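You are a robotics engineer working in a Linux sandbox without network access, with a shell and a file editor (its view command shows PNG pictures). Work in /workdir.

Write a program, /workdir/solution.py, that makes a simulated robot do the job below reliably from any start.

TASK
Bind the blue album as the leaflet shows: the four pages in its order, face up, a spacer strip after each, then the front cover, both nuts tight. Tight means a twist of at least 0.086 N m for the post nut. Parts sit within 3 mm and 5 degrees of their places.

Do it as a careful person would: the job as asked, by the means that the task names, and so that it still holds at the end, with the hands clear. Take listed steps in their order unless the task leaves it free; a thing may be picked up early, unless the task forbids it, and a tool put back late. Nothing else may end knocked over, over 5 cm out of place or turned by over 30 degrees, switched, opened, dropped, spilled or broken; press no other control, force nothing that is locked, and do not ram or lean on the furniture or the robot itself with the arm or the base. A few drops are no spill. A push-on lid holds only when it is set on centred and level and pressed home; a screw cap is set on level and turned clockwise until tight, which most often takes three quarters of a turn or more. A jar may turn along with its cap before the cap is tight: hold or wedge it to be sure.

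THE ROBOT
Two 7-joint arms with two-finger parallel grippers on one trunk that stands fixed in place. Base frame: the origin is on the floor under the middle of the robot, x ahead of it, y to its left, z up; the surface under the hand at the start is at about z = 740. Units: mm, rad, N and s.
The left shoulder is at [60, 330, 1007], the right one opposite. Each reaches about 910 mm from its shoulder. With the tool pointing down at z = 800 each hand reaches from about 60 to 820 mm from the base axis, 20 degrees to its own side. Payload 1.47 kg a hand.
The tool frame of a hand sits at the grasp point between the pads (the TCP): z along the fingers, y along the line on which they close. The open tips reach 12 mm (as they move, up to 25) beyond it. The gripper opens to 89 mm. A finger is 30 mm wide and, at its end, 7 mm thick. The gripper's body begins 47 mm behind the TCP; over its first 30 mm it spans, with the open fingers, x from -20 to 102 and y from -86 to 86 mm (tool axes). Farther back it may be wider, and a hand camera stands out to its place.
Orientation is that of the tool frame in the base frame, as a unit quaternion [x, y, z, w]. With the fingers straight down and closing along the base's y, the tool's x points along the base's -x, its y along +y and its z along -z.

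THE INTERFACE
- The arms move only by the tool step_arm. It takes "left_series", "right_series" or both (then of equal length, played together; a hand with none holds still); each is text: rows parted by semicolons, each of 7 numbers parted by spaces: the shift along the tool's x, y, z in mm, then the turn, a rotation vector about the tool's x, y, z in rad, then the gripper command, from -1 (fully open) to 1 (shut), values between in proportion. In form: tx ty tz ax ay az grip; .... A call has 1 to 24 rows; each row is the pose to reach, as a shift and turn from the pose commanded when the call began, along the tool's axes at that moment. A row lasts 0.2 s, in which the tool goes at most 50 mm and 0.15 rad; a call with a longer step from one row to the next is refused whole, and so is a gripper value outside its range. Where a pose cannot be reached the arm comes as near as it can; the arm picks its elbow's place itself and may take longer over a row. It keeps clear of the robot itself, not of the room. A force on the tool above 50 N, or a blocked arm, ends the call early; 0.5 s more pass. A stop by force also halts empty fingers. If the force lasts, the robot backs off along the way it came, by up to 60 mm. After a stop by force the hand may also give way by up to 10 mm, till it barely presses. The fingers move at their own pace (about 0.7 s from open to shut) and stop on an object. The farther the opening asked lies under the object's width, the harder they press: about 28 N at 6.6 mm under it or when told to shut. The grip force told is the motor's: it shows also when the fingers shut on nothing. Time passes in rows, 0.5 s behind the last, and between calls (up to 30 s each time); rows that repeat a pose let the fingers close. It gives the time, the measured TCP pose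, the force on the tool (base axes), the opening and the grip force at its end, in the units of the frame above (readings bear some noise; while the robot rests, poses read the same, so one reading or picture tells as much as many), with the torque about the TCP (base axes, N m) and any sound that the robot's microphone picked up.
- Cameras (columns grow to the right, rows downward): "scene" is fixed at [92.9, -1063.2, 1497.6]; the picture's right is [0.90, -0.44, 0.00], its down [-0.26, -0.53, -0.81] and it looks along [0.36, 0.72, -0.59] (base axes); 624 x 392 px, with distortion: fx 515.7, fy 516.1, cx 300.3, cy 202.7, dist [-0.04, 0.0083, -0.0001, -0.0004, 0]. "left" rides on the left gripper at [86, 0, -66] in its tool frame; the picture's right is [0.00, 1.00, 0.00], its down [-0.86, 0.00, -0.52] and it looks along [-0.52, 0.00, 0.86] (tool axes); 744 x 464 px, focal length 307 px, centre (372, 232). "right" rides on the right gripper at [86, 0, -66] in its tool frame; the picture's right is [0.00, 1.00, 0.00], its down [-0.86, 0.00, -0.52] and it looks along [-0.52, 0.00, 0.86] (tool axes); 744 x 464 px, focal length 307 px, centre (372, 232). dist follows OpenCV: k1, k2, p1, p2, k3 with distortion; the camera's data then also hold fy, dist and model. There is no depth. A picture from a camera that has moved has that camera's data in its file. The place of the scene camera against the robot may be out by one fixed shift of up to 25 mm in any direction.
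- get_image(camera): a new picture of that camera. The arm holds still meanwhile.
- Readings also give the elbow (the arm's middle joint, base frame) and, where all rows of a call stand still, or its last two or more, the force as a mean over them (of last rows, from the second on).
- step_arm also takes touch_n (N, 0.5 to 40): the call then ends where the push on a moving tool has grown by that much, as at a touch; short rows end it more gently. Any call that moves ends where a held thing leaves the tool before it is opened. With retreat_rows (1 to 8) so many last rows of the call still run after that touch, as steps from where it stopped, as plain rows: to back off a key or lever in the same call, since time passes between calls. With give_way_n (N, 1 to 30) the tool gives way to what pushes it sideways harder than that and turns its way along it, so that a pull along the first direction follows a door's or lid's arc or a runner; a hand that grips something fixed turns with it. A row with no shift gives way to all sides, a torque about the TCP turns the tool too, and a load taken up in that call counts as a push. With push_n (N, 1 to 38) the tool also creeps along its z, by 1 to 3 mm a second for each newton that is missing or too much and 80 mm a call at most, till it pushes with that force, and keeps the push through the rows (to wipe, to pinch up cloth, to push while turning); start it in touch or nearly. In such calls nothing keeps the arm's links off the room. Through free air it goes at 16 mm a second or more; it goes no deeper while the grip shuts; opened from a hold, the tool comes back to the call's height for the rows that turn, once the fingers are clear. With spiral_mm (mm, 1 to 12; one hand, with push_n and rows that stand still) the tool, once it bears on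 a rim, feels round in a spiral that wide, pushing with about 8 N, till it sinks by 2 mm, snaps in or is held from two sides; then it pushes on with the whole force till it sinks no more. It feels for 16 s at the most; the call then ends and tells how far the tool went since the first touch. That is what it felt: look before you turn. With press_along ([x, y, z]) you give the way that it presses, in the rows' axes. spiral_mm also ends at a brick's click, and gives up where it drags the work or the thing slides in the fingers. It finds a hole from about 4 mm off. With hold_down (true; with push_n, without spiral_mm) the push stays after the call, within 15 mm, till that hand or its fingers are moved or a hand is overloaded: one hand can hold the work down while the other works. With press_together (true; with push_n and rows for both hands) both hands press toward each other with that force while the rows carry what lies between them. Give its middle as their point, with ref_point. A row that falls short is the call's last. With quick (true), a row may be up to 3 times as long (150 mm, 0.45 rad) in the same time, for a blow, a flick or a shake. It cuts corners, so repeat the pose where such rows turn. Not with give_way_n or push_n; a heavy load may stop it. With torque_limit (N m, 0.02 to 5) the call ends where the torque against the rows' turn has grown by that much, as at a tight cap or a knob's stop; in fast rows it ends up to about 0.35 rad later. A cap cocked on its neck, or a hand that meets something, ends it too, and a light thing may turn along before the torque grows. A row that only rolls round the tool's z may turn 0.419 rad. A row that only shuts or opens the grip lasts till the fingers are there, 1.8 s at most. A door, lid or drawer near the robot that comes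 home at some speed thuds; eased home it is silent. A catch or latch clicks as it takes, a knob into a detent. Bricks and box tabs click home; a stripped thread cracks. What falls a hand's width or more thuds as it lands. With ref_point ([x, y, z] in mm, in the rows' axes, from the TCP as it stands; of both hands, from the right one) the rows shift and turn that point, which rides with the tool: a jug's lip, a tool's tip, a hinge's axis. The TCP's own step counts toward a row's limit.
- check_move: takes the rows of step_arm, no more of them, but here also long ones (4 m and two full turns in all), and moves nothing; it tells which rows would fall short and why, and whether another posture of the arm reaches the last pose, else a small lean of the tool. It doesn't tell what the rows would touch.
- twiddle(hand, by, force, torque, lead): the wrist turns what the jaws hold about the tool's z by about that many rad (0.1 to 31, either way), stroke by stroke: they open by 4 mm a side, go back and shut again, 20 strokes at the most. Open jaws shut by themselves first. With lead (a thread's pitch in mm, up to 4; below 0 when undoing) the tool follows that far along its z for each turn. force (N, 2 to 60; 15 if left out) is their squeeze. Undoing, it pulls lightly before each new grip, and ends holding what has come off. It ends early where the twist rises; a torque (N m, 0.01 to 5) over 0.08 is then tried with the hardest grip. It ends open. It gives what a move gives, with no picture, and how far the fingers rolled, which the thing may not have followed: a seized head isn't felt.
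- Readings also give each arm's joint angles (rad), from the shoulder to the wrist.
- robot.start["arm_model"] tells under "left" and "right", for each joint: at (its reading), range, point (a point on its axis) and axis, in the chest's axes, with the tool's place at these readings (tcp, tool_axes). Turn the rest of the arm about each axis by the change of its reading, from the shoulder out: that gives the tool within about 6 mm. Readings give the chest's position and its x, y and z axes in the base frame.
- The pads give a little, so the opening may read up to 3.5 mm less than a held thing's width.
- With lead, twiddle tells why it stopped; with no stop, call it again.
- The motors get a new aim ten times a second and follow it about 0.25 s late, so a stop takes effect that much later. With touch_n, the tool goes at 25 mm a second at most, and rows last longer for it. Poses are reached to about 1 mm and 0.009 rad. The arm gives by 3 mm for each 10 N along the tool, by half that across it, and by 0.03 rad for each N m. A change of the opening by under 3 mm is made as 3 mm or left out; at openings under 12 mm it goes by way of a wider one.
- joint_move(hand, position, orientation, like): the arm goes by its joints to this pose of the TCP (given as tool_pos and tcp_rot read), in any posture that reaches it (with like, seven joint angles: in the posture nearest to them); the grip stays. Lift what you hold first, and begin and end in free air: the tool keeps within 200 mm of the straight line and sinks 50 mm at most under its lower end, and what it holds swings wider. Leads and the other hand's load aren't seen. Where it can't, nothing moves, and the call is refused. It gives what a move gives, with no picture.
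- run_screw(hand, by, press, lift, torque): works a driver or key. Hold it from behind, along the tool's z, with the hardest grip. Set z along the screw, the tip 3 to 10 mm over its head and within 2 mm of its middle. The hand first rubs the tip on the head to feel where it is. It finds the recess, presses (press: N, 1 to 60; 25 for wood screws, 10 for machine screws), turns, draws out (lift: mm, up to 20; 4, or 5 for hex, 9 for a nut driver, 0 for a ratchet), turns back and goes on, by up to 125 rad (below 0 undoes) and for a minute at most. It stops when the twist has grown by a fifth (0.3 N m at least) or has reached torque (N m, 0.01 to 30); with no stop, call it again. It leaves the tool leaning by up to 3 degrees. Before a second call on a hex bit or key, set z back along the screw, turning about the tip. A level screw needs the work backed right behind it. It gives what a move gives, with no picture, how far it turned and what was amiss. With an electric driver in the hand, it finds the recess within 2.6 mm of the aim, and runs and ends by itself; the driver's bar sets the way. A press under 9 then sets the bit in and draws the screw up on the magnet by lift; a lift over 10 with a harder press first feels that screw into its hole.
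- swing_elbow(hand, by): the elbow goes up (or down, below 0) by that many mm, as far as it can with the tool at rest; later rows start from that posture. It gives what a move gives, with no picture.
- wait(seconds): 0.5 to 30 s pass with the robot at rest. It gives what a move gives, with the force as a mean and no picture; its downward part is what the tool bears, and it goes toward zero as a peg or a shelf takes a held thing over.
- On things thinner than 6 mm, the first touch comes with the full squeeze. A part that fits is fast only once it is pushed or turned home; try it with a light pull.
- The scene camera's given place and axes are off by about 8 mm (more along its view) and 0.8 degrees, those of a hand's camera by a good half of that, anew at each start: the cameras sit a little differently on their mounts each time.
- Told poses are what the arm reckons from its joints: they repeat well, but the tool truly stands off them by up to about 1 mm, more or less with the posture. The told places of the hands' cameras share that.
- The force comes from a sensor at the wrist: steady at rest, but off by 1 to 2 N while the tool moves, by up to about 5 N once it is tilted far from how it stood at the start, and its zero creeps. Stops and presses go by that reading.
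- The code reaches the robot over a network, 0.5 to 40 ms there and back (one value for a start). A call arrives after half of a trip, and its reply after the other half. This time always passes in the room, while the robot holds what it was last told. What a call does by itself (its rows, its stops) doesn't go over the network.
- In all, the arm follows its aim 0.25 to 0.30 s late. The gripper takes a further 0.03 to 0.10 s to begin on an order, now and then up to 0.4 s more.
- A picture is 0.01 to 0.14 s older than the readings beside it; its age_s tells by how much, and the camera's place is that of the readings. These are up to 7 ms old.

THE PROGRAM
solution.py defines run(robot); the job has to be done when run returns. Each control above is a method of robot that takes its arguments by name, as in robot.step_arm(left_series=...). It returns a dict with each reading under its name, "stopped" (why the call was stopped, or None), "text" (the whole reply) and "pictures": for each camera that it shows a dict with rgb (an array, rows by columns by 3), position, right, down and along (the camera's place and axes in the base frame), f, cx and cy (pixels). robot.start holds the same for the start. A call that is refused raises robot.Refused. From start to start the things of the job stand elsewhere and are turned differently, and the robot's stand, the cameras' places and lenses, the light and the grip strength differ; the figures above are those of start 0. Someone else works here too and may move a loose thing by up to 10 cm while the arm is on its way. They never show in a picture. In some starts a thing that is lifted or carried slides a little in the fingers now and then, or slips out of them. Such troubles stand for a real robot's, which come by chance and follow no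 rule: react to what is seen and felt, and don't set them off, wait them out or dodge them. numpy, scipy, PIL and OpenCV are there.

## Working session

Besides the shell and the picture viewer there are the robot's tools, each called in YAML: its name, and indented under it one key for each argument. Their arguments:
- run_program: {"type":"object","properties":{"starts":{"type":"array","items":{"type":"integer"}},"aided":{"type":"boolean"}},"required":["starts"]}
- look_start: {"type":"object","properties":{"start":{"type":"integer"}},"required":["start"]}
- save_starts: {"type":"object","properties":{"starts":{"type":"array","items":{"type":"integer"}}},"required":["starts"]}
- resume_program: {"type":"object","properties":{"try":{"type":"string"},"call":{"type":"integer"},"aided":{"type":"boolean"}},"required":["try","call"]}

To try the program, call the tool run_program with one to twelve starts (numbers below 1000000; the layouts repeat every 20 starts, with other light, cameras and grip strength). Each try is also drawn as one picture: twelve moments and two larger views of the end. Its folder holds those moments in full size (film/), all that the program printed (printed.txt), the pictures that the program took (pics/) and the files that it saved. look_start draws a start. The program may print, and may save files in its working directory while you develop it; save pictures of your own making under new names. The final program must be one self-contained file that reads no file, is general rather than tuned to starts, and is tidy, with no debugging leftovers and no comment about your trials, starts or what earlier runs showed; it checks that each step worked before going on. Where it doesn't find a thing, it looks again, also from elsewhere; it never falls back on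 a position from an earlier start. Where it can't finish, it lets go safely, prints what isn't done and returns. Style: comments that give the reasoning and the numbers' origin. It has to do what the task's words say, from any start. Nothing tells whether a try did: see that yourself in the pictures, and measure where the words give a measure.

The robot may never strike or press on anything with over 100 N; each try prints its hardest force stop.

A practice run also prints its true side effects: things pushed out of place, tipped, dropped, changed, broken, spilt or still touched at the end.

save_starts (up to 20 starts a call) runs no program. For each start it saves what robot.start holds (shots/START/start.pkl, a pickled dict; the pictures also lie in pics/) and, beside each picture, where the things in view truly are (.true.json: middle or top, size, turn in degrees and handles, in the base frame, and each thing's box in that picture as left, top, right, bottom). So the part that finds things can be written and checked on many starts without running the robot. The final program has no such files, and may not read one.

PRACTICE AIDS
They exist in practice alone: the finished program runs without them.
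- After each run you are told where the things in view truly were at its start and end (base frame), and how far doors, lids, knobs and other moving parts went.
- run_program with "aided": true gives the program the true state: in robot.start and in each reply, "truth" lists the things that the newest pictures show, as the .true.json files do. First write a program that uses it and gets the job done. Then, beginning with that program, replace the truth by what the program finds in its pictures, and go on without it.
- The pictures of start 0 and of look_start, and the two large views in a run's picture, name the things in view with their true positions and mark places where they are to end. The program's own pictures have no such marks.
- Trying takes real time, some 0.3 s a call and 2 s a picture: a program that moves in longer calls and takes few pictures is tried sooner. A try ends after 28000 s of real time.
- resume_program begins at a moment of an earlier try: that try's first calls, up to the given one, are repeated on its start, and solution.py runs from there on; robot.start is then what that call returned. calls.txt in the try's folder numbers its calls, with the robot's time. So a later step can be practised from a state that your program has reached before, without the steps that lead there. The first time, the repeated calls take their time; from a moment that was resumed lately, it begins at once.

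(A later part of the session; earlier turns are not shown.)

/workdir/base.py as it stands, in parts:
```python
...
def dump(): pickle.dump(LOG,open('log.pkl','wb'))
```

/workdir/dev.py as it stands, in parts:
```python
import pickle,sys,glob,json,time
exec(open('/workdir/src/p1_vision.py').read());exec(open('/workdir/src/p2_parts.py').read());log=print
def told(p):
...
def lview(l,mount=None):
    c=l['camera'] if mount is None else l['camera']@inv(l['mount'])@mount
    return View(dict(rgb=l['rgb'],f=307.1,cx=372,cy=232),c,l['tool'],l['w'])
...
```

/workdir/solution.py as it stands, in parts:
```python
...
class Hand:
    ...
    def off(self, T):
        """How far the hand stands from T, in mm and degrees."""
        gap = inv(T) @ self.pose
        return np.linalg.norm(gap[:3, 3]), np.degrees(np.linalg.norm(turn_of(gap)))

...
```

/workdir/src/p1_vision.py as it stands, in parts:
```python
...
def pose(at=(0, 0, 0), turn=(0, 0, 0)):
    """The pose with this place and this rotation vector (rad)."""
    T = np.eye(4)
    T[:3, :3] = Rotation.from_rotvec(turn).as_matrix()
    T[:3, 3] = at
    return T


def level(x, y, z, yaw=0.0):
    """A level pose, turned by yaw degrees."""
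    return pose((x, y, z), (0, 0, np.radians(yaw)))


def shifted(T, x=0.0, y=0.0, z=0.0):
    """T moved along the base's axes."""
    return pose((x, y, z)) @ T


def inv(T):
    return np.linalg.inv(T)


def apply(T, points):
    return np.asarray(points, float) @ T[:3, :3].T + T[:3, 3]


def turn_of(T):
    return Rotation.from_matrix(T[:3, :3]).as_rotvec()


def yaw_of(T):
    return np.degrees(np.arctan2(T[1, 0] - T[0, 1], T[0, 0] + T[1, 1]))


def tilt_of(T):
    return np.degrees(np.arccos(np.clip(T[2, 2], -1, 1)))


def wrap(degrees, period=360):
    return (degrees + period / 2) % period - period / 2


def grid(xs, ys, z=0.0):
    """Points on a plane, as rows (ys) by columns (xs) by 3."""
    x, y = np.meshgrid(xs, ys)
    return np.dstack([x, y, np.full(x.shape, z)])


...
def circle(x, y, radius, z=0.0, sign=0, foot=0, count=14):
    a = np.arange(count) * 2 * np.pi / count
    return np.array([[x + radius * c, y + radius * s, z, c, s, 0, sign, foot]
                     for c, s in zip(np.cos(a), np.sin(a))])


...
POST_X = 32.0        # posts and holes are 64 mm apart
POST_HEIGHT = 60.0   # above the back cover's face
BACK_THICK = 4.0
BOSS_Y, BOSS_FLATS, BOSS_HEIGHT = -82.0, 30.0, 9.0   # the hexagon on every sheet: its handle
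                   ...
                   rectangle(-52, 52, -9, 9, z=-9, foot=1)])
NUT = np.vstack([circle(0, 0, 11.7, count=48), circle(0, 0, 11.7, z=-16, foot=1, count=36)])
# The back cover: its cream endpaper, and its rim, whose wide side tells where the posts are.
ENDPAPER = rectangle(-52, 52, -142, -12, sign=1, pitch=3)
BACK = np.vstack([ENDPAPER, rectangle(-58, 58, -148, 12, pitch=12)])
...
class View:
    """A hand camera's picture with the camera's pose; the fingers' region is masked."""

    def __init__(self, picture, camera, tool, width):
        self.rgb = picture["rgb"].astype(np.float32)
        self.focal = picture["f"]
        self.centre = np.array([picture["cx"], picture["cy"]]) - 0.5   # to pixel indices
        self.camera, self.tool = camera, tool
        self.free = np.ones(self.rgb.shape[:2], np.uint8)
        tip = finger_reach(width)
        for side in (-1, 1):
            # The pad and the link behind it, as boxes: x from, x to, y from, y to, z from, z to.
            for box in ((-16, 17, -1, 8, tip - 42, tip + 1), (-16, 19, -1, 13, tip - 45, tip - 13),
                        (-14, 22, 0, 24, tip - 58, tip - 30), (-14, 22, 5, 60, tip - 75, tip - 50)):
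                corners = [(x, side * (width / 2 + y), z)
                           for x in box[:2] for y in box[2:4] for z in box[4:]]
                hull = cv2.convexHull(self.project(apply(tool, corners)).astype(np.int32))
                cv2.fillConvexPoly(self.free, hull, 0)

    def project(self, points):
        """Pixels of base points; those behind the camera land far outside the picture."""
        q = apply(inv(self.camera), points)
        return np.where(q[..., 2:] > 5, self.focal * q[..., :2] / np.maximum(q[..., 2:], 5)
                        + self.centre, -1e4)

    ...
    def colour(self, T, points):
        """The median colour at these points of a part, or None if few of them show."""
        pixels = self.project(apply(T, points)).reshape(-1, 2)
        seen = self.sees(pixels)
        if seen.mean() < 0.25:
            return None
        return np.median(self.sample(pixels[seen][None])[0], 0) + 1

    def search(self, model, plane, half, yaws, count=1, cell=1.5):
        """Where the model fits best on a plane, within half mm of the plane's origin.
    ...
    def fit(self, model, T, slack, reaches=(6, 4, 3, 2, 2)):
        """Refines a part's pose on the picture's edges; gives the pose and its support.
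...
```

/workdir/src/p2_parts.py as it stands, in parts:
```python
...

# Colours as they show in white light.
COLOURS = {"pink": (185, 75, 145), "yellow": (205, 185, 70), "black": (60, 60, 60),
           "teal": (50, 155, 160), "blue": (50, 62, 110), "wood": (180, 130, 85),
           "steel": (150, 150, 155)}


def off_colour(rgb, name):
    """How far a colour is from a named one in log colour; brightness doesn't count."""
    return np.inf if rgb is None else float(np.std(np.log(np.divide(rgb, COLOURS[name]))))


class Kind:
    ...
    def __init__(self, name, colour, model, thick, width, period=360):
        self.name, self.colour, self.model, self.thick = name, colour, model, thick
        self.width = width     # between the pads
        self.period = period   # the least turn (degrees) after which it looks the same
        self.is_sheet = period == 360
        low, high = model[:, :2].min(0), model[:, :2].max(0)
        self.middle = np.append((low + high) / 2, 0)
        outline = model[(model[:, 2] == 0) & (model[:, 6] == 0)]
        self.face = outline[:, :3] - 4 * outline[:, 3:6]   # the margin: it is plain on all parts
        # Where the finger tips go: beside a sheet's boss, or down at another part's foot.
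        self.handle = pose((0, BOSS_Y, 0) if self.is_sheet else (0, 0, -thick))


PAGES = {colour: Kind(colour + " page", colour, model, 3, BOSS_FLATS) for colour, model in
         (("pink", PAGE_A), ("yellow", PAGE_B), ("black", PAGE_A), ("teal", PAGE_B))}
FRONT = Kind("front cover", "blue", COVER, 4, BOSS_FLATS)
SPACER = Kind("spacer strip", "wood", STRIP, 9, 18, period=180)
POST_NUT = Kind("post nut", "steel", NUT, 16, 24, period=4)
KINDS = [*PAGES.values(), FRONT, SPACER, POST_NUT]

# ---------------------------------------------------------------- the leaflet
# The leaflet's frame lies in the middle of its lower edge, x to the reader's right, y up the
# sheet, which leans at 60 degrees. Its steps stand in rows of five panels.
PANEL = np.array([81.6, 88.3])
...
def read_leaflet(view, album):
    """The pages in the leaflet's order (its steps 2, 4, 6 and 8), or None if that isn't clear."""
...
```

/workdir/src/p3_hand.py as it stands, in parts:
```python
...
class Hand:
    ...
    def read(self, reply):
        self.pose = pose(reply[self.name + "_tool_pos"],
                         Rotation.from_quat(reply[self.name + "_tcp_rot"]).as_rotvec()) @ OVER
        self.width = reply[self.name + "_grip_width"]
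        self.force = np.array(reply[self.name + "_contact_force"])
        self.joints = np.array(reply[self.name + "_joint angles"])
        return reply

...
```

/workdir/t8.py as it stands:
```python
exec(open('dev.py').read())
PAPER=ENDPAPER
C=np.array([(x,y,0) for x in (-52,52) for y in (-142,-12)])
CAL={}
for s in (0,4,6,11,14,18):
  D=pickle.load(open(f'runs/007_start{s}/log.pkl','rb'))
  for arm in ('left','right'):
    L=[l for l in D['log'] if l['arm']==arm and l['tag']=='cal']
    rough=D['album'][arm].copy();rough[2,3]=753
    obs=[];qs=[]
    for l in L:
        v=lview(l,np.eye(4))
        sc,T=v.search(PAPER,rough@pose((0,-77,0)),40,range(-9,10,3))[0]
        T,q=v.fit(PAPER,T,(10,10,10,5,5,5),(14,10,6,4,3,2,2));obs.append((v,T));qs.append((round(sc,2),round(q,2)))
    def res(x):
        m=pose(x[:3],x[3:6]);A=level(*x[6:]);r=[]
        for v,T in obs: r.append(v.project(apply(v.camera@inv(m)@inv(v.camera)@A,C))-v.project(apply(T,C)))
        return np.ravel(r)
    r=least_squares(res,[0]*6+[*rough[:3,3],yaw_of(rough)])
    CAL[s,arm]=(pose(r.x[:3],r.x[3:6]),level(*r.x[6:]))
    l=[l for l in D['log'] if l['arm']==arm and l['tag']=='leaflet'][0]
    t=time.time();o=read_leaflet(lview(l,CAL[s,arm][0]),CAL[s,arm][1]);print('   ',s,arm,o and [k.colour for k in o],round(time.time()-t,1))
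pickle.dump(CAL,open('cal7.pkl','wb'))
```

```bash
cd /workdir && python3 - <<'E'
s=open('src/p1_vision.py').read()
s=s.replace('''NUT = np.vstack([circle(0, 0, 11.7, count=48), circle(0, 0, 11.7, z=-16, foot=1, count=36)])''','''NUT = circle(0, 0, 12.1, count=48)   # its top's rim; the dark wall hardly shows''')
s=s.replace('''    def __init__(self, picture, camera, tool, width):
        self.rgb = picture["rgb"].astype(np.float32)
''','''    def __init__(self, picture, camera, tool, width, cast=1.0):
        self.rgb = (picture["rgb"] / cast).astype(np.float32)
''')
open('src/p1_vision.py','w').write(s)
s=open('src/p2_parts.py').read()
s=s.replace('''"steel": (150, 150, 155)}''','''"steel": (150, 150, 153), "cream": (205, 200, 180)}''')
s=s.replace('''

# ---------------------------------------------------------------- the leaflet''','''


def find_parts(view, centre, half, kinds=KINDS):
    """The parts that lie level within half mm of centre, a pose on the surface that bears them.

    Gives (kind, pose) pairs. True fits have a support over 0.75, false ones mostly under 0.5.
    """
    found = []
    for kind in kinds:
        plane = centre @ pose((0, 0, kind.thick))
        for _, T in view.search(kind.model, plane, half, range(0, kind.period, 4),
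                                count=2 if kind.is_sheet else 5, cell=2 if kind.is_sheet else 1.5):
            T, support = view.fit(kind.model, T, kind.slack(5, 1, 1))
            if support > 0.7 and kind.has_colour(view, T):
                found.append((kind.is_sheet, support, kind, T))
    # The best fit claims its place. Sheets go first: their spines pass for strips.
    parts = []
    for *_, kind, T in sorted(found, key=lambda entry: entry[:2], reverse=True):
        if all(distance(T, other) > 17 for _, other in parts):
            parts.append((kind, T))
    return parts


# ---------------------------------------------------------------- the leaflet''')
s=s.replace('''        self.handle = pose((0, BOSS_Y, 0) if self.is_sheet else (0, 0, -thick))
''','''        self.handle = pose((0, BOSS_Y, 0) if self.is_sheet else (0, 0, -thick))

    def slack(self, shift, lift, tilt):
        """How far a fit may move it; a nut's rim tells nothing about its turn."""
        return shift, shift, lift, tilt, tilt, 5 if self.period > 90 else 0.01

    def has_colour(self, view, T):
        """Whether the part at T has this kind's colour rather than that of a page printed alike."""
        rgb = view.colour(T, self.face)
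        alike = [kind.colour for kind in KINDS if kind.model is self.model]
        return (off_colour(rgb, self.colour) < 0.22
                and min(alike, key=lambda name: off_colour(rgb, name)) == self.colour)
''')
open('src/p2_parts.py','w').write(s)
s=open('src/p1_vision.py').read()
s=s.replace('''def turn_of(T):''','''def distance(A, B):
    return np.linalg.norm(A[:3, 3] - B[:3, 3])


def turn_of(T):''')
open('src/p1_vision.py','w').write(s)
E
cat > t12.py <<'E'
exec(open('dev.py').read())
CAL=pickle.load(open('cal7.pkl','rb'))
def things(s):
    th={}
    for f in glob.glob(f'shots/{s}/pics/*.true.json'):
        t=json.load(open(f));t=t if isinstance(t,list) else t['things']
        for o in t: th[o['name'],tuple(o['centre'])]=o
    return list(th.values())
cols={}
for s in (0,4,6,11,14,18):
  D=pickle.load(open(f'runs/007_start{s}/log.pkl','rb'));TH=things(s)
  for arm in ('left','right'):
    m,A=CAL[s,arm]
    cs=[lview(l,m).colour(A,grid(range(-40,41,10),range(-130,-20,10))) for l in D['log'] if l['arm']==arm and l['tag']=='cal']
    c=np.median([c/c.mean() for c in cs],0);cast=c/COLOURS['cream'];cast/=cast.mean();print(s,arm,cast.round(2))
    for l in D['log']:
      if l['tag']!='survey' or l['arm']!=arm: continue
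      v=lview(l,m);v.rgb=(v.rgb/cast).astype('f4');c=l['tool'][:3,3]
      r=[]
      for k,T in find_parts(v,level(c[0],c[1],A[2,3]-4),290):
        p=apply(T,k.middle);d=min(np.linalg.norm(p[:2]-o['centre'][:2]) for o in TH if o['name']==k.name)
        r.append(k.colour+('' if d<5 else '!!(%d,%d)'%tuple(p[:2]-A[:2,3])));col=v.colour(T,k.face)
        if d<5: cols.setdefault(k.colour,[]).append(np.log(col)-np.log(col).mean())
      print('    ',sorted(r))
for k,a in cols.items():
    m=np.mean(a,0);print(k,(np.exp(m)*np.exp(np.log(COLOURS[k]).mean())).round(),np.std(a-m,axis=1).max().round(2))
E
python3 t12.py
```

```text
0 left [1.01 1.   0.99]
     ['steel', 'wood', 'yellow']
     ['blue', 'steel', 'teal', 'wood', 'wood', 'yellow']
0 right [0.8  1.03 1.17]
     ['black', 'pink', 'steel', 'wood']
     ['black', 'blue', 'pink', 'steel', 'wood', 'wood']
4 left [0.99 1.   1.01]
     ['steel', 'wood', 'yellow']
     ['blue', 'steel', 'teal', 'wood', 'wood', 'yellow']
4 right [0.99 1.01 1.  ]
     ['black', 'pink', 'steel', 'wood']
     ['black', 'blue', 'pink', 'steel', 'wood', 'wood']
6 left [1.08 1.03 0.89]
     ['steel', 'wood', 'yellow']
     ['blue', 'steel', 'teal', 'wood', 'wood', 'yellow']
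6 right [1.09 1.01 0.9 ]
     ['black', 'pink', 'steel', 'wood', 'wood']
     ['black', 'blue', 'pink', 'steel', 'wood', 'wood']
11 left [0.98 0.99 1.02]
     ['steel', 'wood', 'wood', 'yellow']
     ['blue', 'steel', 'teal', 'wood', 'wood', 'yellow']
11 right [0.99 0.99 1.02]
     ['black', 'pink', 'steel', 'steel!!(-19,-345)', 'wood', 'wood']
     ['black', 'blue', 'pink', 'wood', 'wood']
14 left [1.05 1.01 0.94]
     ['steel', 'wood', 'wood', 'yellow']
     ['blue', 'steel', 'teal', 'wood', 'wood', 'yellow']
14 right [1.05 1.01 0.94]
     ['black', 'pink', 'steel', 'wood']
     ['black', 'blue', 'pink', 'steel', 'wood', 'wood']
18 left [1.03 1.   0.96]
     ['steel', 'wood', 'yellow']
     ['blue', 'steel', 'teal', 'wood', 'wood', 'yellow']
18 right [1.03 1.01 0.96]
     ['black', 'steel', 'wood']
     ['black', 'blue', 'pink', 'steel', 'wood', 'wood']
yellow [191. 167.  83.] 0.02
wood [164. 130.  93.] 0.02
steel [151. 150. 152.] 0.05
teal [ 60. 141. 146.] 0.01
blue [57. 65. 93.] 0.04
pink [175.  85. 135.] 0.02
black [60. 60. 61.] 0.06
```

```bash
cd /workdir && python3 - <<'E'
s=open('src/p2_parts.py').read()
i=s.index('# Colours as');j=s.index('def off_colour')
s=s[:i]+'''# Colours as the hand cameras show them once the endpaper is balanced to its cream.
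COLOURS = {"pink": (175, 85, 135), "yellow": (191, 167, 83), "black": (60, 60, 61),
           "teal": (60, 141, 146), "blue": (57, 65, 93), "wood": (164, 130, 93),
           "steel": (151, 150, 152), "cream": (205, 200, 180)}


'''+s[j:]
s=s.replace('< 0.22\n','< 0.14\n')
open('src/p2_parts.py','w').write(s)
E
python3 t8.py 2>&1 | grep leaflet | cut -c55-330
cat > src/p3_hand.py <<'E'


# ---------------------------------------------------------------- a hand

# A hand's pose is kept upright here: the tool's frame turned over, so that a hand that points
# down is a level pose with its camera on the -x side, and a grasp is part pose @ offset.
OVER = np.diag([-1.0, 1, -1, 1])
FULL_OPENING = 88.8
# From the arm model: the wrist lies 247 mm behind the TCP and 76 mm off the tool's axis, and
# 649 mm from the shoulder when the arm is straight. Work keeps a margin to that.
WRIST_BEHIND, WRIST_ASIDE, WRIST_REACH = 247.0, 76.0, 630.0
# Elbow out to the side: clear of the shoulder's singular posture, in which joints 1 and 3 wind
# up against their ends, and with room in the last joint. The arms are mirror images.
ELBOW_OUT = [-1.1, 0.6, 1.5, 2.1, -0.7, 1.1, -2.5]


class Unfinished(Exception):
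    """The job can't go on; the text says why."""


class Hand:
    def __init__(self, robot, name):
        self.robot, self.name = robot, name
        self.side = 1 if name == "left" else -1
        self.shoulder = np.add(robot.start["chest position"],
                               robot.start["arm_model"][name]["point"][0])
        self.mount = np.eye(4)   # the camera's true pose in its told one
        self.cast = np.ones(3)   # the colour cast of its pictures
        self.album = None        # the back cover's pose as this arm measures it
        self.read(robot.start)
        self.opening = self.width

    def read(self, reply):
        self.pose = pose(reply[self.name + "_tool_pos"],
                         Rotation.from_quat(reply[self.name + "_tcp_rot"]).as_rotvec()) @ OVER
        self.width = reply[self.name + "_grip_width"]
        self.force = np.array(reply[self.name + "_contact_force"])
        self.joints = np.array(reply[self.name + "_joint angles"])
        return reply

    def overreach(self, T):
        """By how many mm the pose is too far from the shoulder; below 0 it is in reach."""
        way = apply(T, (0, 0, WRIST_BEHIND)) - self.shoulder
        along = way @ T[:3, 2]
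        across = np.linalg.norm(way - along * T[:3, 2])
        return np.hypot(along, across - WRIST_ASIDE) - WRIST_REACH

    def within_reach(self, T):
        """T, drawn toward the shoulder as far as needed."""
        inward = (self.shoulder - T[:3, 3])[:2]
        while self.overreach(T) > 0:
            T = shifted(T, *(5 * inward / np.linalg.norm(inward)))
        return T

    def unwound(self, T):
        """A pose's yaw as this wrist gets there: its travel lies nearly all toward its own side."""
        return wrap(yaw_of(T) - 135 * self.side) + 135 * self.side

    def between(self, start, end, step, turn_step=0.13):
        """Poses from start to end, step mm and turn_step rad apart at most."""
        yaws = self.unwound(start), self.unwound(end)
        leans = [turn_of(level(0, 0, 0, -yaw) @ T) for yaw, T in zip(yaws, (start, end))]
        turn = np.hypot(np.radians(yaws[1] - yaws[0]), np.linalg.norm(leans[1] - leans[0]))
        way = end[:3, 3] - start[:3, 3]
        count = int(max(np.linalg.norm(way) / step, turn / turn_step)) + 1
        return [level(*(start[:3, 3] + s * way), yaws[0] + s * (yaws[1] - yaws[0]))
                @ pose(turn=leans[0] + s * (leans[1] - leans[0]))
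                for s in np.arange(1, count + 1) / count]

    def play(self, poses, **guards):
        """One call of step_arm through these poses; gives None, or why it was stopped."""
        grip = 1 - 2 * self.opening / FULL_OPENING
        rows = []
        for T in poses:
            step = OVER @ inv(self.pose) @ T @ OVER
            rows.append(" ".join(f"{v:.4f}" for v in (*step[:3, 3], *turn_of(step), grip)))
        series = {self.name + "_series": "; ".join(rows)}
        return self.read(self.robot.step_arm(**series, **guards))["stopped"]

    def go(self, *stations, step=40.0, **guards):
        """Moves through these poses; gives None, or why the move was stopped."""
        poses = []
        for start, end in zip((self.pose, *stations), stations):
            poses += self.between(start, end, step)
        poses.append(poses[-1])   # a row at rest: the arm follows 0.3 s late
        for first in range(0, len(poses), 22):   # 22 rows turn less than half a turn
            stopped = self.play(poses[first:first + 22], **guards)
            if stopped:
                return stopped
        return None

    def is_at(self, T, mm=4.0, degrees=2.0):
        return (distance(self.pose, T) < mm
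                and np.degrees(np.linalg.norm(turn_of(inv(T) @ self.pose))) < degrees)

    def settle(self, T, points):
        """Moves to T till these points, which ride with the hand, are within 0.35 mm sideways.

        The joints stick by up to a millimetre, but the readings show it.
        """
        for _ in range(5):
            if self.go(T):
                return False
            if np.abs(apply(self.pose, points) - apply(T, points))[:, :2].max() < 0.35:
                break
        return self.is_at(T, 1.5, 1.0)

    def grip(self, opening):
        self.opening = opening
        return self.play([self.pose])

    def look(self):
        picture = self.robot.get_image(camera=self.name)["pictures"][self.name]
        axes = np.array([picture["right"], picture["down"], picture["along"]]).T
        told = pose(picture["position"], Rotation.from_matrix(axes).as_rotvec())
        return View(picture, told @ self.mount, self.pose @ OVER, self.width, self.cast)

    def raised(self, z):
        """The hand's pose, lifted to this height if it is lower."""
        return shifted(self.pose, z=max(z - self.pose[2, 3], 0))

    def elbow_is_out(self):
        return self.joints[1] > 0.2 and self.joints[0] < 0.8 and 0.4 < self.joints[2] < 2.5

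    def park(self):
        """To a place before its own shoulder, clear of the other hand's work and the leaflet."""
        home = level(400, 370 * self.side, 980)
        if not self.is_at(home, 10, 5):
            self.go(self.raised(880), home)
        if not (self.elbow_is_out() and self.is_at(home, 10, 5)):
            tool = home @ OVER
            self.read(self.robot.joint_move(
                hand=self.name, position=tool[:3, 3].tolist(), like=ELBOW_OUT,
                orientation=Rotation.from_matrix(tool[:3, :3]).as_quat().tolist()))
E
cat > src/p4_job.py <<'E'


# ---------------------------------------------------------------- calibration

# Views of the back cover: distance, then yaw, pitch and roll in degrees, then how far aside in
# the picture it lies; for the left hand. They differ widely, so that the camera's mount and the
# cover's place can be told apart. The last is taken from where the sheets are put on.
CALIBRATION_VIEWS = ((215, 0, 0, 0, -100), (200, 0, 0, 22, 0), (230, 0, -18, -15, 0),
                     (200, 120, 18, 0, -40), (200, 60, 10, 0, 60), (215, 0, 0, 0, 70))


def aim(target, away, yaw, pitch, roll, aside):
    """The hand's pose from which its camera sees the target point."""
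    T = level(0, 0, 0, yaw) @ pose(turn=np.radians((roll, pitch, 0)))
    # The camera sits at (-86, 0, 66) in the upright hand and looks along (0.52, 0, -0.86).
    return shifted(T, *(target - apply(T, (-86 + 0.52 * away, aside, 66 - 0.86 * away))))


def calibrate(hand, rough):
    """Finds the camera's true mount, its colour cast and the back cover's pose, all together."""
    paper = grid(np.linspace(-52, 52, 5), np.linspace(-142, -12, 5)).reshape(-1, 3)
    middle = rough @ pose(paper.mean(0))
    sightings = []
    for away, yaw, pitch, roll, aside in CALIBRATION_VIEWS:
        yaw, roll, aside = hand.side * np.array([yaw, roll, aside])
        hand.go(hand.within_reach(aim(middle[:3, 3], away, yaw, pitch, roll, aside)))
        view = hand.look()
        _, T = view.search(ENDPAPER, middle, 40, range(-9, 10, 3))[0]
        T, support = view.fit(ENDPAPER, T, (10, 10, 10, 5, 5, 5), (14, 10, 6, 4, 3, 2, 2))
        log('cal', round(support, 2), hand.joints)  #DBG
        if support > 0.85:
            sightings.append((view, T))
    if len(sightings) < 4:
        return False

    def misses(x):
        seen_as = [view.camera @ inv(pose(x[:3], x[3:6])) @ inv(view.camera) @ level(*x[6:])
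                   for view, _ in sightings]
        return np.ravel([view.project(apply(A, paper)) - view.project(apply(T, paper))
                         for A, (view, T) in zip(seen_as, sightings)])

    best = least_squares(misses, [0] * 6 + [*rough[:3, 3], yaw_of(rough)])
    log('CAL', hand.name, best.x[:3].round(2), np.degrees(best.x[3:6]).round(2), show(level(*best.x[6:])), best.fun.std().round(2))  #DBG
    if best.fun.std() > 1.5:   # px; the arm's own errors leave up to 0.9
        return False
    hand.mount = hand.mount @ pose(best.x[:3], best.x[3:6])
    hand.album = level(*best.x[6:])
    cream = np.median([view.colour(T, 0.8 * paper + 0.2 * paper.mean(0))
                       for view, T in sightings], 0) / COLOURS["cream"]
    hand.cast = hand.cast * cream / cream.mean()
    # What error is left in mount and arm cancels if the cover is measured once more from about
    # where the held parts will be measured.
    hand.go(hand.within_reach(hand.album @ level(10, -50, 115)))
    T, support = hand.look().fit(ENDPAPER, hand.album, (3, 3, 0.5, 0.5, 0.5, 2))
    log('near', round(support, 2), show(T))  #DBG
    hand.album = level(*T[:3, 3], yaw_of(T))
    return support > 0.85


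# ---------------------------------------------------------------- the job

CLEAR = 110.0   # TCP height over the back cover at which finger tips and load pass the posts
TIP = 25.5      # TCP to finger tips on a part, with half a millimetre to spare
# Tries at the posts' tips, mm off the aim: a hole takes a tip from about 1.7 mm off.
FEELERS = ((0, 0), (1.3, 0), (-1.3, 0), (0, 1.3), (0, -1.3))


class Binder:
    def __init__(self, robot):
        self.robot = robot
        self.hands = [Hand(robot, "left"), Hand(robot, "right")]
        self.loose = []     # (kind, pose) of the parts as last seen
        self.stack = 0.0    # height of what is bound so far

    # ------------------------------------------------------------ getting about

    def use(self, hand):
        """Clears the way for this hand and sees that its arm is in a good posture."""
        for other in self.hands:
            if other is not hand or not hand.elbow_is_out():
                other.park()

    def travel(self, hand, T):
        """To T, above the posts; tells whether the hand got there."""
        clear = hand.album[2, 3] + CLEAR
        stopped = hand.go(hand.raised(clear), shifted(T, z=max(clear - T[2, 3], 0)), T)
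        if stopped or not hand.is_at(T): log('TRAVEL', stopped, show(hand.pose), show(T), hand.joints)  #DBG
        return not stopped and hand.is_at(T)

    # ------------------------------------------------------------ looking round

    def find_back_cover(self):
        """The back cover's rough pose, from an uncalibrated camera."""
        for hand, x, y in itertools.product(self.hands, (480, 400), (0, 180)):
            self.use(hand)
            hand.go(level(x, y * hand.side, 980))
            view = hand.look()
            # The board is 9 mm thick and lies on the surface at z = 740.
            for _, T in view.search(BACK, level(x + 40, y * hand.side, 749 + BACK_THICK), 220,
                                    range(0, 180, 4), count=3, cell=2):
                T, support = view.fit(ENDPAPER, T, (10, 10, 3, 1, 1, 5), (8, 6, 4, 3, 2, 2))
                # The endpaper looks the same both ways round. Beside it, the end with the posts
                # is cover for 24 mm and the other for 6; the cover is bluer than the board.
                ends = [(A, view.colour(A, grid(range(-20, 21, 5), (-2, 2, 6))))
                        for A in (T, T @ level(0, -154, 0, 180))]
                log('back', round(support, 2), show(T), [e[1] for e in ends])  #DBG
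                if support > 0.85 and all(rgb is not None for _, rgb in ends):
                    T, _ = max(ends, key=lambda end: end[1][2] / end[1][1])
                    return level(*T[:3, 3], yaw_of(T))
        raise Unfinished("the back cover wasn't found")

    def get_bearings(self):
        """Calibrates both hands and reads the leaflet; gives the pages in its order."""
        for hand in self.hands:
            hand.opening = FULL_OPENING
            hand.park()
        rough, order = self.find_back_cover(), None
        for hand in self.hands:
            self.use(hand)
            if not (calibrate(hand, rough) or calibrate(hand, rough)):
                raise Unfinished(f"the {hand.name} camera couldn't be calibrated")
            for aside in (0, 120, -120):
                if not order:
                    # Tipped up far enough that the steps show above the fingers.
                    hand.go(hand.within_reach(shifted(
                        pose(turn=(0, np.radians(-42), 0)),
                        *(rough[:3, 3] + (10, aside - 70, 270)))))
                    order = read_leaflet(hand.look(), hand.album)
            self.scan_from(hand, -150, 250 * hand.side)
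        if not order:
            raise Unfinished("the leaflet couldn't be read")
        return order

    def on_posts(self, hand, kind, T):
        """Whether a part seen at T is just the top of the stack, or a nut on a post."""
        x, y, _ = apply(inv(hand.album), apply(T, kind.middle))
        return abs(x) < 60 and -150 < y < 20

    def scan(self, hand, point, half):
        """Looks for parts on the board round a point, and brings the list of them up to date."""
        view = hand.look()
        centre = level(*point[:2], hand.album[2, 3] - BACK_THICK)
        seen = [part for part in find_parts(view, centre, half) if not self.on_posts(hand, *part)]
        log('scan', [(k.colour, show(T)) for k, T in seen])  #DBG
        self.loose = seen + [(kind, T) for kind, T in self.loose if not any(
            kind is other and (kind.is_sheet or distance(T, U) < 17) for other, U in seen)]
        return seen

    def scan_from(self, hand, x, y):
        """A wide look from 200 mm up; x and y count from the album's middle."""
        self.use(hand)
        self.travel(hand, hand.within_reach(level(*(hand.album[:3, 3] + (x, y - 68, 200)))))
        return self.scan(hand, hand.pose[:3, 3], 290)

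    def recall(self, kind):
        """Where a part of this kind was last seen; looks over the whole board if it wasn't."""
        lookouts = [(hand, x, y * hand.side) for x, y in ((-150, 250), (-30, 330), (-110, 70),
                                                          (-10, 160), (-240, 330), (-240, 120))
                    for hand in self.hands]
        while not any(other is kind for other, _ in self.loose):
            if not lookouts:
                raise Unfinished(f"no {kind.name} was found")
            self.scan_from(*lookouts.pop(0))
        index = [other for other, _ in self.loose].index(kind)
        return self.loose.pop(index)[1]

    # ------------------------------------------------------------ picking up

    def plan(self, kind, T, place):
        """The hand, and its pose on the part, that suit both the part's place and the album."""
        turns = range(0, 360, 180 if kind is SPACER else 60)
        hands = sorted(self.hands, key=lambda hand: -hand.side * T[1, 3])
        # Leaning about the line of closing draws the wrist back, which lengthens the reach.
        for lean, hand in itertools.product((0, -7, -14), hands):
            options = []
            for turn in turns:
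                hold = kind.handle @ level(0, 0, 0, turn) @ pose(turn=(0, np.radians(lean), 0)) \
                    @ pose((0, 0, TIP + 15 * np.sin(np.radians(-lean))))
                ends = [T @ hold, hand.album @ place @ hold]
                if kind is SPACER and abs(yaw_of(ends[1])) > 90:
                    ends[1] = hand.album @ place @ level(0, 0, 0, 180) @ hold
                ends = [shifted(E, z=hand.album[2, 3] + CLEAR - E[2, 3]) for E in ends]
                yaws = np.array([hand.side * hand.unwound(E) for E in ends])
                if max(map(hand.overreach, ends)) < 0 and -25 < yaws.min() and yaws.max() < 270:
                    options.append((np.abs(yaws).sum(), turn, hold))
            if options:
                return hand, min(options)[2]
        raise Unfinished(f"no arm reaches both the {kind.name} and the album")

    def approach(self, kind, place):
        """Brings a hand over a part of this kind; gives hand, hold and the part's pose, or None."""
        T = self.recall(kind)
        hand, hold = self.plan(kind, T, place)
        log('approach', kind.name, hand.name, show(T), 'hold', show(hold))  #DBG
        self.use(hand)
        hand.opening = FULL_OPENING
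        if not self.travel(hand, shifted(T @ hold, z=85)):
            hand.park()
            return None
        view = hand.look()
        now, support = view.fit(kind.model, T, kind.slack(5, 1, 1), (10, 6, 4, 3, 2, 2))
        log('hover', round(support, 2), show(now))  #DBG
        if support < 0.7 or not kind.has_colour(view, now):   # it has been moved
            self.scan_from(hand, *(apply(T, kind.middle) - hand.album[:3, 3] + (10, 68, 0))[:2])
            return None
        return hand, hold, now

    def pick(self, hand, kind, hold, T):
        """Takes the part at T and lifts it clear of the posts; tells whether it is in the hand."""
        hand.opening = kind.width + 14
        hand.settle(shifted(T @ hold, z=22), np.zeros((1, 3)))
        now, support = hand.look().fit(kind.model, T, kind.slack(3, 1, 1))
        log('last', round(support, 2), show(now))  #DBG
        if support < 0.6:
            return False
        grasp = now @ hold
        stopped = hand.go(shifted(grasp, z=6), shifted(grasp, z=-2.5), step=3, touch_n=3)
        log('down', round(hand.pose[2, 3] - grasp[2, 3], 2), hand.force, stopped and stopped[:16])  #DBG
        if hand.pose[2, 3] > grasp[2, 3] + 3:   # the tips stand on something
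            return False
        hand.grip(0)
        log('grip', hand.width, round(hand.pose[2, 3] - grasp[2, 3], 2), hand.force)  #DBG
        if not self.holds(hand, kind):
            return False
        stopped = hand.go(hand.raised(hand.album[2, 3] + CLEAR), step=20)
        log('lift', hand.width, hand.force, stopped)  #DBG
        return self.holds(hand, kind)

    def holds(self, hand, kind):
        return hand.opening == 0 and abs(hand.width - kind.width) < 2.5

    def let_go(self, hand, kind):
        """Opens just enough, which keeps the fingers off the posts, and rises."""
        hand.grip(kind.width + 14)
        hand.go(hand.raised(hand.album[2, 3] + CLEAR + 10), step=20)

    def in_hand(self, hand, kind, hold):
        """The hand's pose on the held part as its camera shows it, or None if it isn't seen."""
        view = hand.look()
        T, support = view.fit(kind.model, hand.pose @ inv(hold), kind.slack(3, 2, 3),
                              (12, 8, 6, 4, 3, 2, 2))
        log('in hand', round(support, 2), show(inv(T) @ hand.pose))  #DBG
        return inv(T) @ hand.pose if support > 0.6 else None

    # ------------------------------------------------------------ putting on

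    def thread(self, hand, kind, hold, seat):
        """Lowers the held part over the posts to its seat; tells whether it got there."""
        holes = np.array([(-POST_X, 0, 0), (POST_X, 0, 0)])
        at_tips = shifted(seat, z=hand.album[2, 3] + POST_HEIGHT + kind.thick - seat[2, 3])
        for x, y in FEELERS:
            if not self.travel(hand, shifted(at_tips, z=20) @ hold):
                return False
            hold = self.in_hand(hand, kind, hold)
            if hold is None:
                return False
            above = at_tips @ pose((x, y, 3)) @ hold
            hand.settle(above, apply(inv(hold), holes))
            log('over', x, y, (apply(hand.pose @ inv(hold), holes) - apply(at_tips, holes)).round(2).tolist(), hand.force)  #DBG
            stopped = hand.go(shifted(above, z=-9), step=1.5, touch_n=3)
            log('enter', (apply(hand.pose @ inv(hold), holes) - apply(at_tips, holes)).round(2).tolist(), hand.force, stopped and stopped[:60])  #DBG
            # A sheet that has met the tips tilts in the fingers before much force is felt.
            now = self.in_hand(hand, kind, hold)
            if now is None:
                return False
            hold = now
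            if apply(hand.pose @ inv(hold), holes)[:, 2].max() < at_tips[2, 3] - 3.5:
                break
        else:
            return False
        for _ in range(4):
            goal = seat @ pose((x, y, -2.5)) @ hold
            stopped = hand.go(goal, step=4, touch_n=4)
            log('seat', (apply(hand.pose @ inv(hold), holes) - apply(seat, holes)).round(2).tolist(), hand.force, stopped and stopped[:60])  #DBG
            if hand.pose[2, 3] < goal[2, 3] + 5:
                return True
        return False

    def is_seated(self, hand, kind, seat):
        """Looks whether the part lies level on the stack, with the posts through its holes."""
        hand.opening = FULL_OPENING
        self.travel(hand, hand.within_reach(seat @ level(0, -50 if kind.is_sheet else -20, 125)))
        view = hand.look()
        T, support = view.fit(kind.model, seat, kind.slack(2, 2, 2))
        log('seated?', round(support, 2), show(inv(seat) @ T), kind.has_colour(view, T))  #DBG
        return (support > 0.6 and kind.has_colour(view, T) and distance(T, seat) < 2.5
                and tilt_of(T) < 2.5 and abs(yaw_of(inv(seat) @ T)) < 3)

    def add(self, kind):
        """Puts one sheet or strip on the posts."""
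        place = pose((0, 0, self.stack + kind.thick))
        for _ in range(10):
            found = self.approach(kind, place)
            if not found:
                continue
            hand, hold, T = found
            seat = hand.album @ place
            if kind is SPACER and abs(yaw_of(seat @ hold)) > 90:
                seat = seat @ level(0, 0, 0, 180)
            if self.pick(hand, kind, hold, T):
                if not self.thread(hand, kind, hold, seat):
                    raise Unfinished('thread')
                self.let_go(hand, kind)
                if self.is_seated(hand, kind, seat):
                    self.stack += kind.thick
                    return
                raise Unfinished('not seated')
            raise Unfinished('pick')
        raise Unfinished(f"the {kind.name} couldn't be put on")

    def bind(self):
        for page in self.get_bearings():
            self.add(page)
            self.add(SPACER)
        self.add(FRONT)


def run(robot):
    binder = Binder(robot)
    try:
        binder.bind()
    except Unfinished as trouble:
        print("Not done:", trouble)
E
cat > src/dbg.py <<'E'


import pickle as _pk, time as _time
_L=[];_F=open('dbg.txt','w');_N=[0,0.0]
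np.set_printoptions(suppress=True,precision=2,linewidth=200)
def show(T): return '%.2f %.2f %.2f y%.2f t%.2f'%(*T[:3,3],yaw_of(T),tilt_of(T))
def log(*a): print('[%d p%d %.0fs]'%(_N[0],len(_L)-1,_N[1]),*a,file=_F,flush=True)
_look=Hand.look
def look(self):
    v=_look(self);_L.append(dict(arm=self.name,png=cv2.imencode('.jpg',np.clip(v.rgb,0,255).astype('u1'),[1,97,cv2.IMWRITE_JPEG_SAMPLING_FACTOR,0x111111])[1],camera=v.camera,mount=self.mount,album=self.album,tool=v.tool,w=self.width,q=self.joints,call=_N[0]));return v
Hand.look=look
class _R:
    def __init__(s,r): s.r=r;s.start=r.start;s.Refused=r.Refused
    def __getattr__(s,n):
        f=getattr(s.r,n)
        def g(**k):
            try: o=f(**k)
            except s.Refused as e:
                log('REFUSED',n,e);raise
            _N[0]+=1;_N[1]=o.get('t',_N[1])
            if o.get('stopped') and 'as much as was asked' not in o['stopped']: log('STOP',n,o['stopped'])
            for line in o['text'].split('\n'):
                if 'sound' in line or 'heard' in line or 'microphone' in line: log('SOUND',line)
            if n=='twiddle': log('TWIDDLE',k,'|'.join(x for x in o['text'].split('\n') if not x.startswith(('chest','t:')) and 'elbow' not in x and 'joint' not in x and not x.startswith('left_' if k['hand']=='right' else 'right_')))
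            if 'truth' in o and n=='get_image': _T.append((_N[0],o['truth']))
            return o
        return g
_T=[]
_B=[];_init=Binder.__init__
def init(s,r): _init(s,r);_B.append(s)
Binder.__init__=init
_run=run
def run(robot):
    try: _run(_R(robot))
    finally:
        b=_B[0];log('END',_time.process_time())
        _pk.dump(dict(log=_L,truth=_T,hands={h.name:(h.mount,h.cast,h.album) for h in b.hands}),open('log.pkl','wb'))
E
cat > mk.sh <<'E'
#!/bin/sh
cd /workdir; cat src/p1_vision.py src/p2_parts.py src/p3_hand.py src/p4_job.py src/dbg.py $1 > solution.py; python3 -m py_compile solution.py && wc -l solution.py
E
chmod +x mk.sh; ./mk.sh
```

```text
00 [[0.49, 0.04, 0.0, 0.03], [0.0, 0.01, 0.0, 0.0], [0.0, 0.07, 0.5, 0.01], [0.0, 0.0, 0.05, 0.47]]
00 [[0.48, 0.05, 0.0, 0.03], [0.0, 0.03, 0.0, 0.0], [0.0, 0.05, 0.39, 0.01], [0.0, 0.0, 0.01, 0.42]]
00 [[0.08, 0.01, 0.0, 0.0], [0.0, 0.47, 0.01, 0.0], [0.0, 0.06, 0.29, 0.0], [0.0, 0.0, 0.07, 0.4]]
00 [[0.35, 0.05, 0.01, 0.01], [0.0, 0.46, 0.01, 0.0], [0.0, 0.05, 0.4, 0.01], [0.0, 0.0, 0.07, 0.4]]
0 [[0.46, 0.06, 0.0, 0.01], [0.0, 0.47, 0.02, 0.0], [0.0, 0.07, 0.42, 0.0], [0.0, 0.01, 0.05, 0.43]]
0 [[0.48, 0.05, 0.0, 0.02], [0.0, 0.36, 0.01, 0.0], [0.0, 0.08, 0.29, 0.01], [0.0, 0.01, 0.01, 0.37]]
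00 [[0.51, 0.05, 0.0, 0.03], [0.0, 0.49, 0.01, 0.0], [0.0, 0.05, 0.37, 0.01], [0.0, 0.0, 0.03, 0.42]]
0 [[0.45, 0.04, 0.03, 0.03], [0.0, 0.48, 0.02, 0.0], [0.0, 0.0, 0.0, 0.0], [0.0, 0.0, 0.05, 0.44]]
0 [[0.0, 0.0, 0.0, 0.0], [0.0, 0.53, 0.01, 0.0], [0.0, 0.07, 0.48, 0.01], [0.0, 0.01, 0.03, 0.4]]
0 [[0.0, 0.0, 0.0, 0.0], [0.0, 0.53, 0.01, 0.0], [0.0, 0.07, 0.49, 0.0], [0.0, 0.0, 0.05, 0.42]]
0 [[0.48, 0.05, 0.0, 0.02], [0.0, 0.0, 0.0, 0.0], [0.0, 0.08, 0.41, 0.01], [0.0, 0.0, 0.03, 0.45]]
0 [[0.49, 0.05, 0.0, 0.02], [0.0, 0.0, 0.0, 0.0], [0.0, 0.07, 0.44, 0.01], [0.0, 0.0, 0.02, 0.44]]
903 solution.py
```

run_program:
  starts: [4]

```text
start 4: the program crashed; ended at 9 s after 4 calls; force stops 0; side effects: none; picture: runs/008_start4/film.png
truly, at the start (base frame, mm): pink page middle [485.0, -164.0, 755.0], turned -88.0 degrees; spacer strip middle [485.0, -295.0, 753.0], turned -87.0 degrees; yellow page middle [640.0, 266.0, 755.0], turned -93.0 degrees; spacer strip middle [485.0, 395.0, 753.0], turned -92.0 degrees; black page middle [640.0, -164.0, 755.0], turned -92.0 degrees; spacer strip middle [624.0, -292.0, 753.0], turned 107.0 degrees; teal page middle [485.0, 266.0, 755.0], turned -87.0 degrees; spacer strip middle [640.0, 395.0, 753.0], turned -88.0 degrees; front cover middle [472.0, 50.0, 755.0], turned -92.0 degrees; post nut middle [548.0, -63.0, 757.0], turned -90.0 degrees; post nut middle [548.0, 163.0, 757.0], turned -90.0 degrees; grey project board middle [560.0, 50.0, 747.0], turned -90.0 degrees; back cover middle [635.0, 50.0, 781.0], turned -90.0 degrees
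truly, at the end (base frame, mm): pink page middle [485.0, -164.0, 755.0], turned -88.0 degrees; spacer strip middle [485.0, -295.0, 753.0], turned -87.0 degrees; yellow page middle [640.0, 266.0, 755.0], turned -93.0 degrees; spacer strip middle [485.0, 395.0, 753.0], turned -92.0 degrees; black page middle [640.0, -164.0, 755.0], turned -92.0 degrees; spacer strip middle [624.0, -292.0, 753.0], turned 107.0 degrees; teal page middle [485.0, 266.0, 755.0], turned -87.0 degrees; spacer strip middle [640.0, 395.0, 753.0], turned -88.0 degrees; front cover middle [472.0, 50.0, 755.0], turned -92.0 degrees; post nut middle [548.0, -63.0, 757.0], turned -90.0 degrees; post nut middle [548.0, 163.0, 757.0], turned -90.0 degrees; grey project board middle [560.0, 50.0, 747.0], turned -90.0 degrees
Traceback (most recent call last):
  File "solution.py", line 900, in run
    try: _run(_R(robot))
         ~~~~^^^^^^^^^^^
  File "solution.py", line 864, in run
    binder.bind()
    ~~~~~~~~~~~^^
  File "solution.py", line 855, in bind
    for page in self.get_bearings():
                ~~~~~~~~~~~~~~~~~^^
  File "solution.py", line 659, in get_bearings
    hand.park()
    ~~~~~~~~~^^
  File "solution.py", line 541, in park
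    self.read(self.robot.joint_move(
              ~~~~~~~~~~~~~~~~~~~~~^
  File "solution.py", line 883, in g
    try: o=f(**k)
           ~^^^^^
Refused: it found no way there; nothing moved
```

```bash
cd /workdir && cat runs/008_start4/dbg.txt; cat > src/e1.py <<'E'
def run(robot):
    for n in ('left','right'):
        h=Hand(robot,n);print(n,h.joints,h.pose[:3,3])
        h.go(level(400,370*h.side,980));print('  home',h.joints)
        for by in (-60,-60):
            try:
                r=h.read(robot.swing_elbow(hand=n,by=by));print('  swing',h.joints,r[n+'_elbow'],r['stopped'],h.pose[:3,3])
            except robot.Refused as e: print(e)
E
./mk.sh src/e1.py
```

```text
[3 p-1 9s] REFUSED joint_move it found no way there; nothing moved
[3 p-1 9s] END 0.396093996
911 solution.py
```

run_program:
  starts: [4,11,5]

```text
start 4: the program ran to its end; ended at 9 s after 6 calls; force stops 0; side effects: none; picture: runs/009_start4/film.png
truly, at the start (base frame, mm): pink page middle [485.0, -164.0, 755.0], turned -88.0 degrees; spacer strip middle [485.0, -295.0, 753.0], turned -87.0 degrees; yellow page middle [640.0, 266.0, 755.0], turned -93.0 degrees; spacer strip middle [485.0, 395.0, 753.0], turned -92.0 degrees; black page middle [640.0, -164.0, 755.0], turned -92.0 degrees; spacer strip middle [624.0, -292.0, 753.0], turned 107.0 degrees; teal page middle [485.0, 266.0, 755.0], turned -87.0 degrees; spacer strip middle [640.0, 395.0, 753.0], turned -88.0 degrees; front cover middle [472.0, 50.0, 755.0], turned -92.0 degrees; post nut middle [548.0, -63.0, 757.0], turned -90.0 degrees; post nut middle [548.0, 163.0, 757.0], turned -90.0 degrees; grey project board middle [560.0, 50.0, 747.0], turned -90.0 degrees; back cover middle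 [635.0, 50.0, 781.0], turned -90.0 degrees
truly, at the end (base frame, mm): pink page middle [485.0, -164.0, 755.0], turned -88.0 degrees; spacer strip middle [485.0, -295.0, 753.0], turned -87.0 degrees; yellow page middle [640.0, 266.0, 755.0], turned -93.0 degrees; spacer strip middle [485.0, 395.0, 753.0], turned -92.0 degrees; black page middle [640.0, -164.0, 755.0], turned -92.0 degrees; spacer strip middle [624.0, -292.0, 753.0], turned 107.0 degrees; teal page middle [485.0, 266.0, 755.0], turned -87.0 degrees; spacer strip middle [640.0, 395.0, 753.0], turned -88.0 degrees; front cover middle [472.0, 50.0, 755.0], turned -92.0 degrees; post nut middle [548.0, -63.0, 757.0], turned -90.0 degrees; post nut middle [548.0, 163.0, 757.0], turned -90.0 degrees; grey project board middle [560.0, 50.0, 747.0], turned -90.0 degrees
left [ 1.45 -0.78 -0.78  2.08 -0.52  1.66 -2.35] [ 392.2  245.6 1091.4]
  home [ 1.24 -1.02 -0.98  2.36 -0.79  1.53 -2.53]
  swing [ 1.4  -1.23 -0.99  2.34 -0.92  1.71 -2.4 ] [55.9, 600.0, 1133.1] None [399.7 369.7 980.1]
  swing [ 1.54 -1.43 -0.96  2.32 -1.03  1.9  -2.29] [95.1, 616.9, 1077.0] None [399.8 369.7 980.3]
right [ 0.8  -0.26 -0.13  2.02 -0.03  1.38 -2.46] [ 382.1  -85.8 1067. ]
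  home [ 0.53 -0.53 -0.55  2.42 -0.29  1.2  -3.  ]
  swing [ 1.07 -0.84 -0.92  2.38 -0.65  1.4  -2.66] [2.0, -522.9, 1226.0] None [ 399.7 -370.1  980. ]
  swing [ 1.28 -1.07 -0.99  2.35 -0.82  1.58 -2.5 ] [32.2, -576.0, 1172.1] None [ 399.8 -370.2  980.3]

start 11: the program ran to its end; ended at 8 s after 6 calls; force stops 0; side effects: none; picture: runs/009_start11/film.png
truly, at the start (base frame, mm): pink page middle [435.0, -314.0, 755.0], turned -88.0 degrees; spacer strip middle [451.0, -454.0, 753.0], turned 54.0 degrees; yellow page middle [590.0, 116.0, 755.0], turned -93.0 degrees; spacer strip middle [465.0, 251.0, 753.0], turned -115.0 degrees; black page middle [590.0, -314.0, 755.0], turned -92.0 degrees; spacer strip middle [590.0, -445.0, 753.0], turned -93.0 degrees; teal page middle [435.0, 116.0, 755.0], turned -87.0 degrees; spacer strip middle [590.0, 245.0, 753.0], turned -88.0 degrees; front cover middle [422.0, -100.0, 755.0], turned -92.0 degrees; post nut middle [498.0, -213.0, 757.0], turned -90.0 degrees; post nut middle [498.0, 13.0, 757.0], turned -90.0 degrees; grey project board middle [510.0, -100.0, 747.0], turned -90.0 degrees; back cover middle [585.0, -100.0, 781.0], turned -90.0 degrees
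truly, at the end (base frame, mm): pink page middle [435.0, -314.0, 755.0], turned -88.0 degrees; spacer strip middle [451.0, -454.0, 753.0], turned 54.0 degrees; yellow page middle [590.0, 116.0, 755.0], turned -93.0 degrees; spacer strip middle [465.0, 251.0, 753.0], turned -115.0 degrees; black page middle [590.0, -314.0, 755.0], turned -92.0 degrees; spacer strip middle [590.0, -445.0, 753.0], turned -93.0 degrees; teal page middle [435.0, 116.0, 755.0], turned -87.0 degrees; spacer strip middle [590.0, 245.0, 753.0], turned -88.0 degrees; front cover middle [422.0, -100.0, 755.0], turned -92.0 degrees; post nut middle [498.0, -213.0, 757.0], turned -90.0 degrees; post nut middle [498.0, 13.0, 757.0], turned -90.0 degrees; grey project board middle [510.0, -100.0, 747.0], turned -90.0 degrees; back cover middle [585.0, -100.0, 781.0], turned -90.0 degrees; napkin middle [781.0, 461.0, 767.0], its own corners [[679.0, 567.0, 785.0], [717.0, 430.0, 740.0], [872.0, 366.0, 748.0], [931.0, 447.0, 755.0]], 23% lying open
left [ 0.7  -0.19 -0.23  2.05 -0.04  1.28 -2.65] [ 439.8  144.4 1033.7]
  home [ 0.47 -0.52 -0.51  2.42 -0.26  1.19 -3.02]
  swing [ 1.07 -0.84 -0.92  2.38 -0.64  1.39 -2.67] [2.0, 521.9, 1226.8] None [400.4 370.  980. ]
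  swing [ 1.28 -1.07 -0.99  2.35 -0.82  1.57 -2.5 ] [31.1, 574.9, 1173.0] None [400.4 370.2 979.5]
right [ 1.29 -0.78 -0.7   2.14 -0.47  1.63 -2.43] [ 379.2 -264.8 1087.8]
  home [ 1.15 -0.93 -0.96  2.37 -0.72  1.46 -2.6 ]
  swing [ 1.35 -1.17 -0.99  2.34 -0.88  1.66 -2.44] [45.9, -592.1, 1149.0] None [ 400.2 -370.3  980. ]
  swing [ 1.5  -1.38 -0.97  2.32 -1.    1.84 -2.32] [83.1, -614.0, 1093.1] None [ 399.7 -370.2  980.1]

start 5: the program ran to its end; ended at 9 s after 6 calls; force stops 0; side effects: none; picture: runs/009_start5/film.png
truly, at the start (base frame, mm): pink page middle [335.0, -114.0, 755.0], turned -88.0 degrees; spacer strip middle [335.0, -245.0, 753.0], turned -87.0 degrees; yellow page middle [490.0, 316.0, 755.0], turned -93.0 degrees; spacer strip middle [335.0, 445.0, 753.0], turned -92.0 degrees; black page middle [490.0, -114.0, 755.0], turned -92.0 degrees; spacer strip middle [490.0, -245.0, 753.0], turned -93.0 degrees; teal page middle [335.0, 316.0, 755.0], turned -87.0 degrees; spacer strip middle [499.0, 429.0, 753.0], turned 79.0 degrees; front cover middle [322.0, 100.0, 755.0], turned -92.0 degrees; post nut middle [398.0, -13.0, 757.0], turned -90.0 degrees; post nut middle [398.0, 213.0, 757.0], turned -90.0 degrees; back cover middle [485.0, 100.0, 781.0], turned -90.0 degrees; grey project board middle [410.0, 100.0, 747.0], turned -90.0 degrees; album leaflet middle [745.0, 56.0, 873.0], turned -75.0 degrees
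truly, at the end (base frame, mm): pink page middle [335.0, -114.0, 755.0], turned -88.0 degrees; spacer strip middle [335.0, -245.0, 753.0], turned -87.0 degrees; yellow page middle [490.0, 316.0, 755.0], turned -93.0 degrees; spacer strip middle [335.0, 445.0, 753.0], turned -92.0 degrees; black page middle [490.0, -114.0, 755.0], turned -92.0 degrees; spacer strip middle [490.0, -245.0, 753.0], turned -93.0 degrees; teal page middle [335.0, 316.0, 755.0], turned -87.0 degrees; spacer strip middle [499.0, 429.0, 753.0], turned 79.0 degrees; front cover middle [322.0, 100.0, 755.0], turned -92.0 degrees; post nut middle [398.0, -13.0, 757.0], turned -90.0 degrees; post nut middle [398.0, 213.0, 757.0], turned -90.0 degrees; grey project board middle [410.0, 100.0, 747.0], turned -90.0 degrees; back cover middle [485.0, 100.0, 781.0], turned -90.0 degrees
left [ 1.28 -0.74 -0.74  2.22 -0.47  1.52 -2.43] [ 387.7  253.7 1056.1]
  home [ 1.12 -0.89 -0.95  2.38 -0.69  1.43 -2.62]
  swing [ 1.33 -1.14 -0.99  2.35 -0.87  1.63 -2.46] [40.9, 587.0, 1156.0] None [400.1 369.7 980. ]
  swing [ 1.47 -1.34 -0.98  2.33 -0.98  1.81 -2.34] [76.1, 611.1, 1102.9] None [400.  369.7 980.2]
right [ 0.44  0.1   0.23  1.66 -0.03  1.38 -2.47] [ 462.6  -19.8 1058.6]
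  home [ 0.39 -0.5  -0.44  2.43 -0.22  1.18 -3.06]
  swing [ 1.04 -0.81 -0.91  2.39 -0.63  1.38 -2.69] [-1.1, -516.1, 1231.0] None [ 399.7 -370.2  979.9]
  swing [ 1.26 -1.05 -0.98  2.36 -0.81  1.56 -2.51] [28.0, -572.2, 1177.0] None [ 400.  -370.2  979.9]
```

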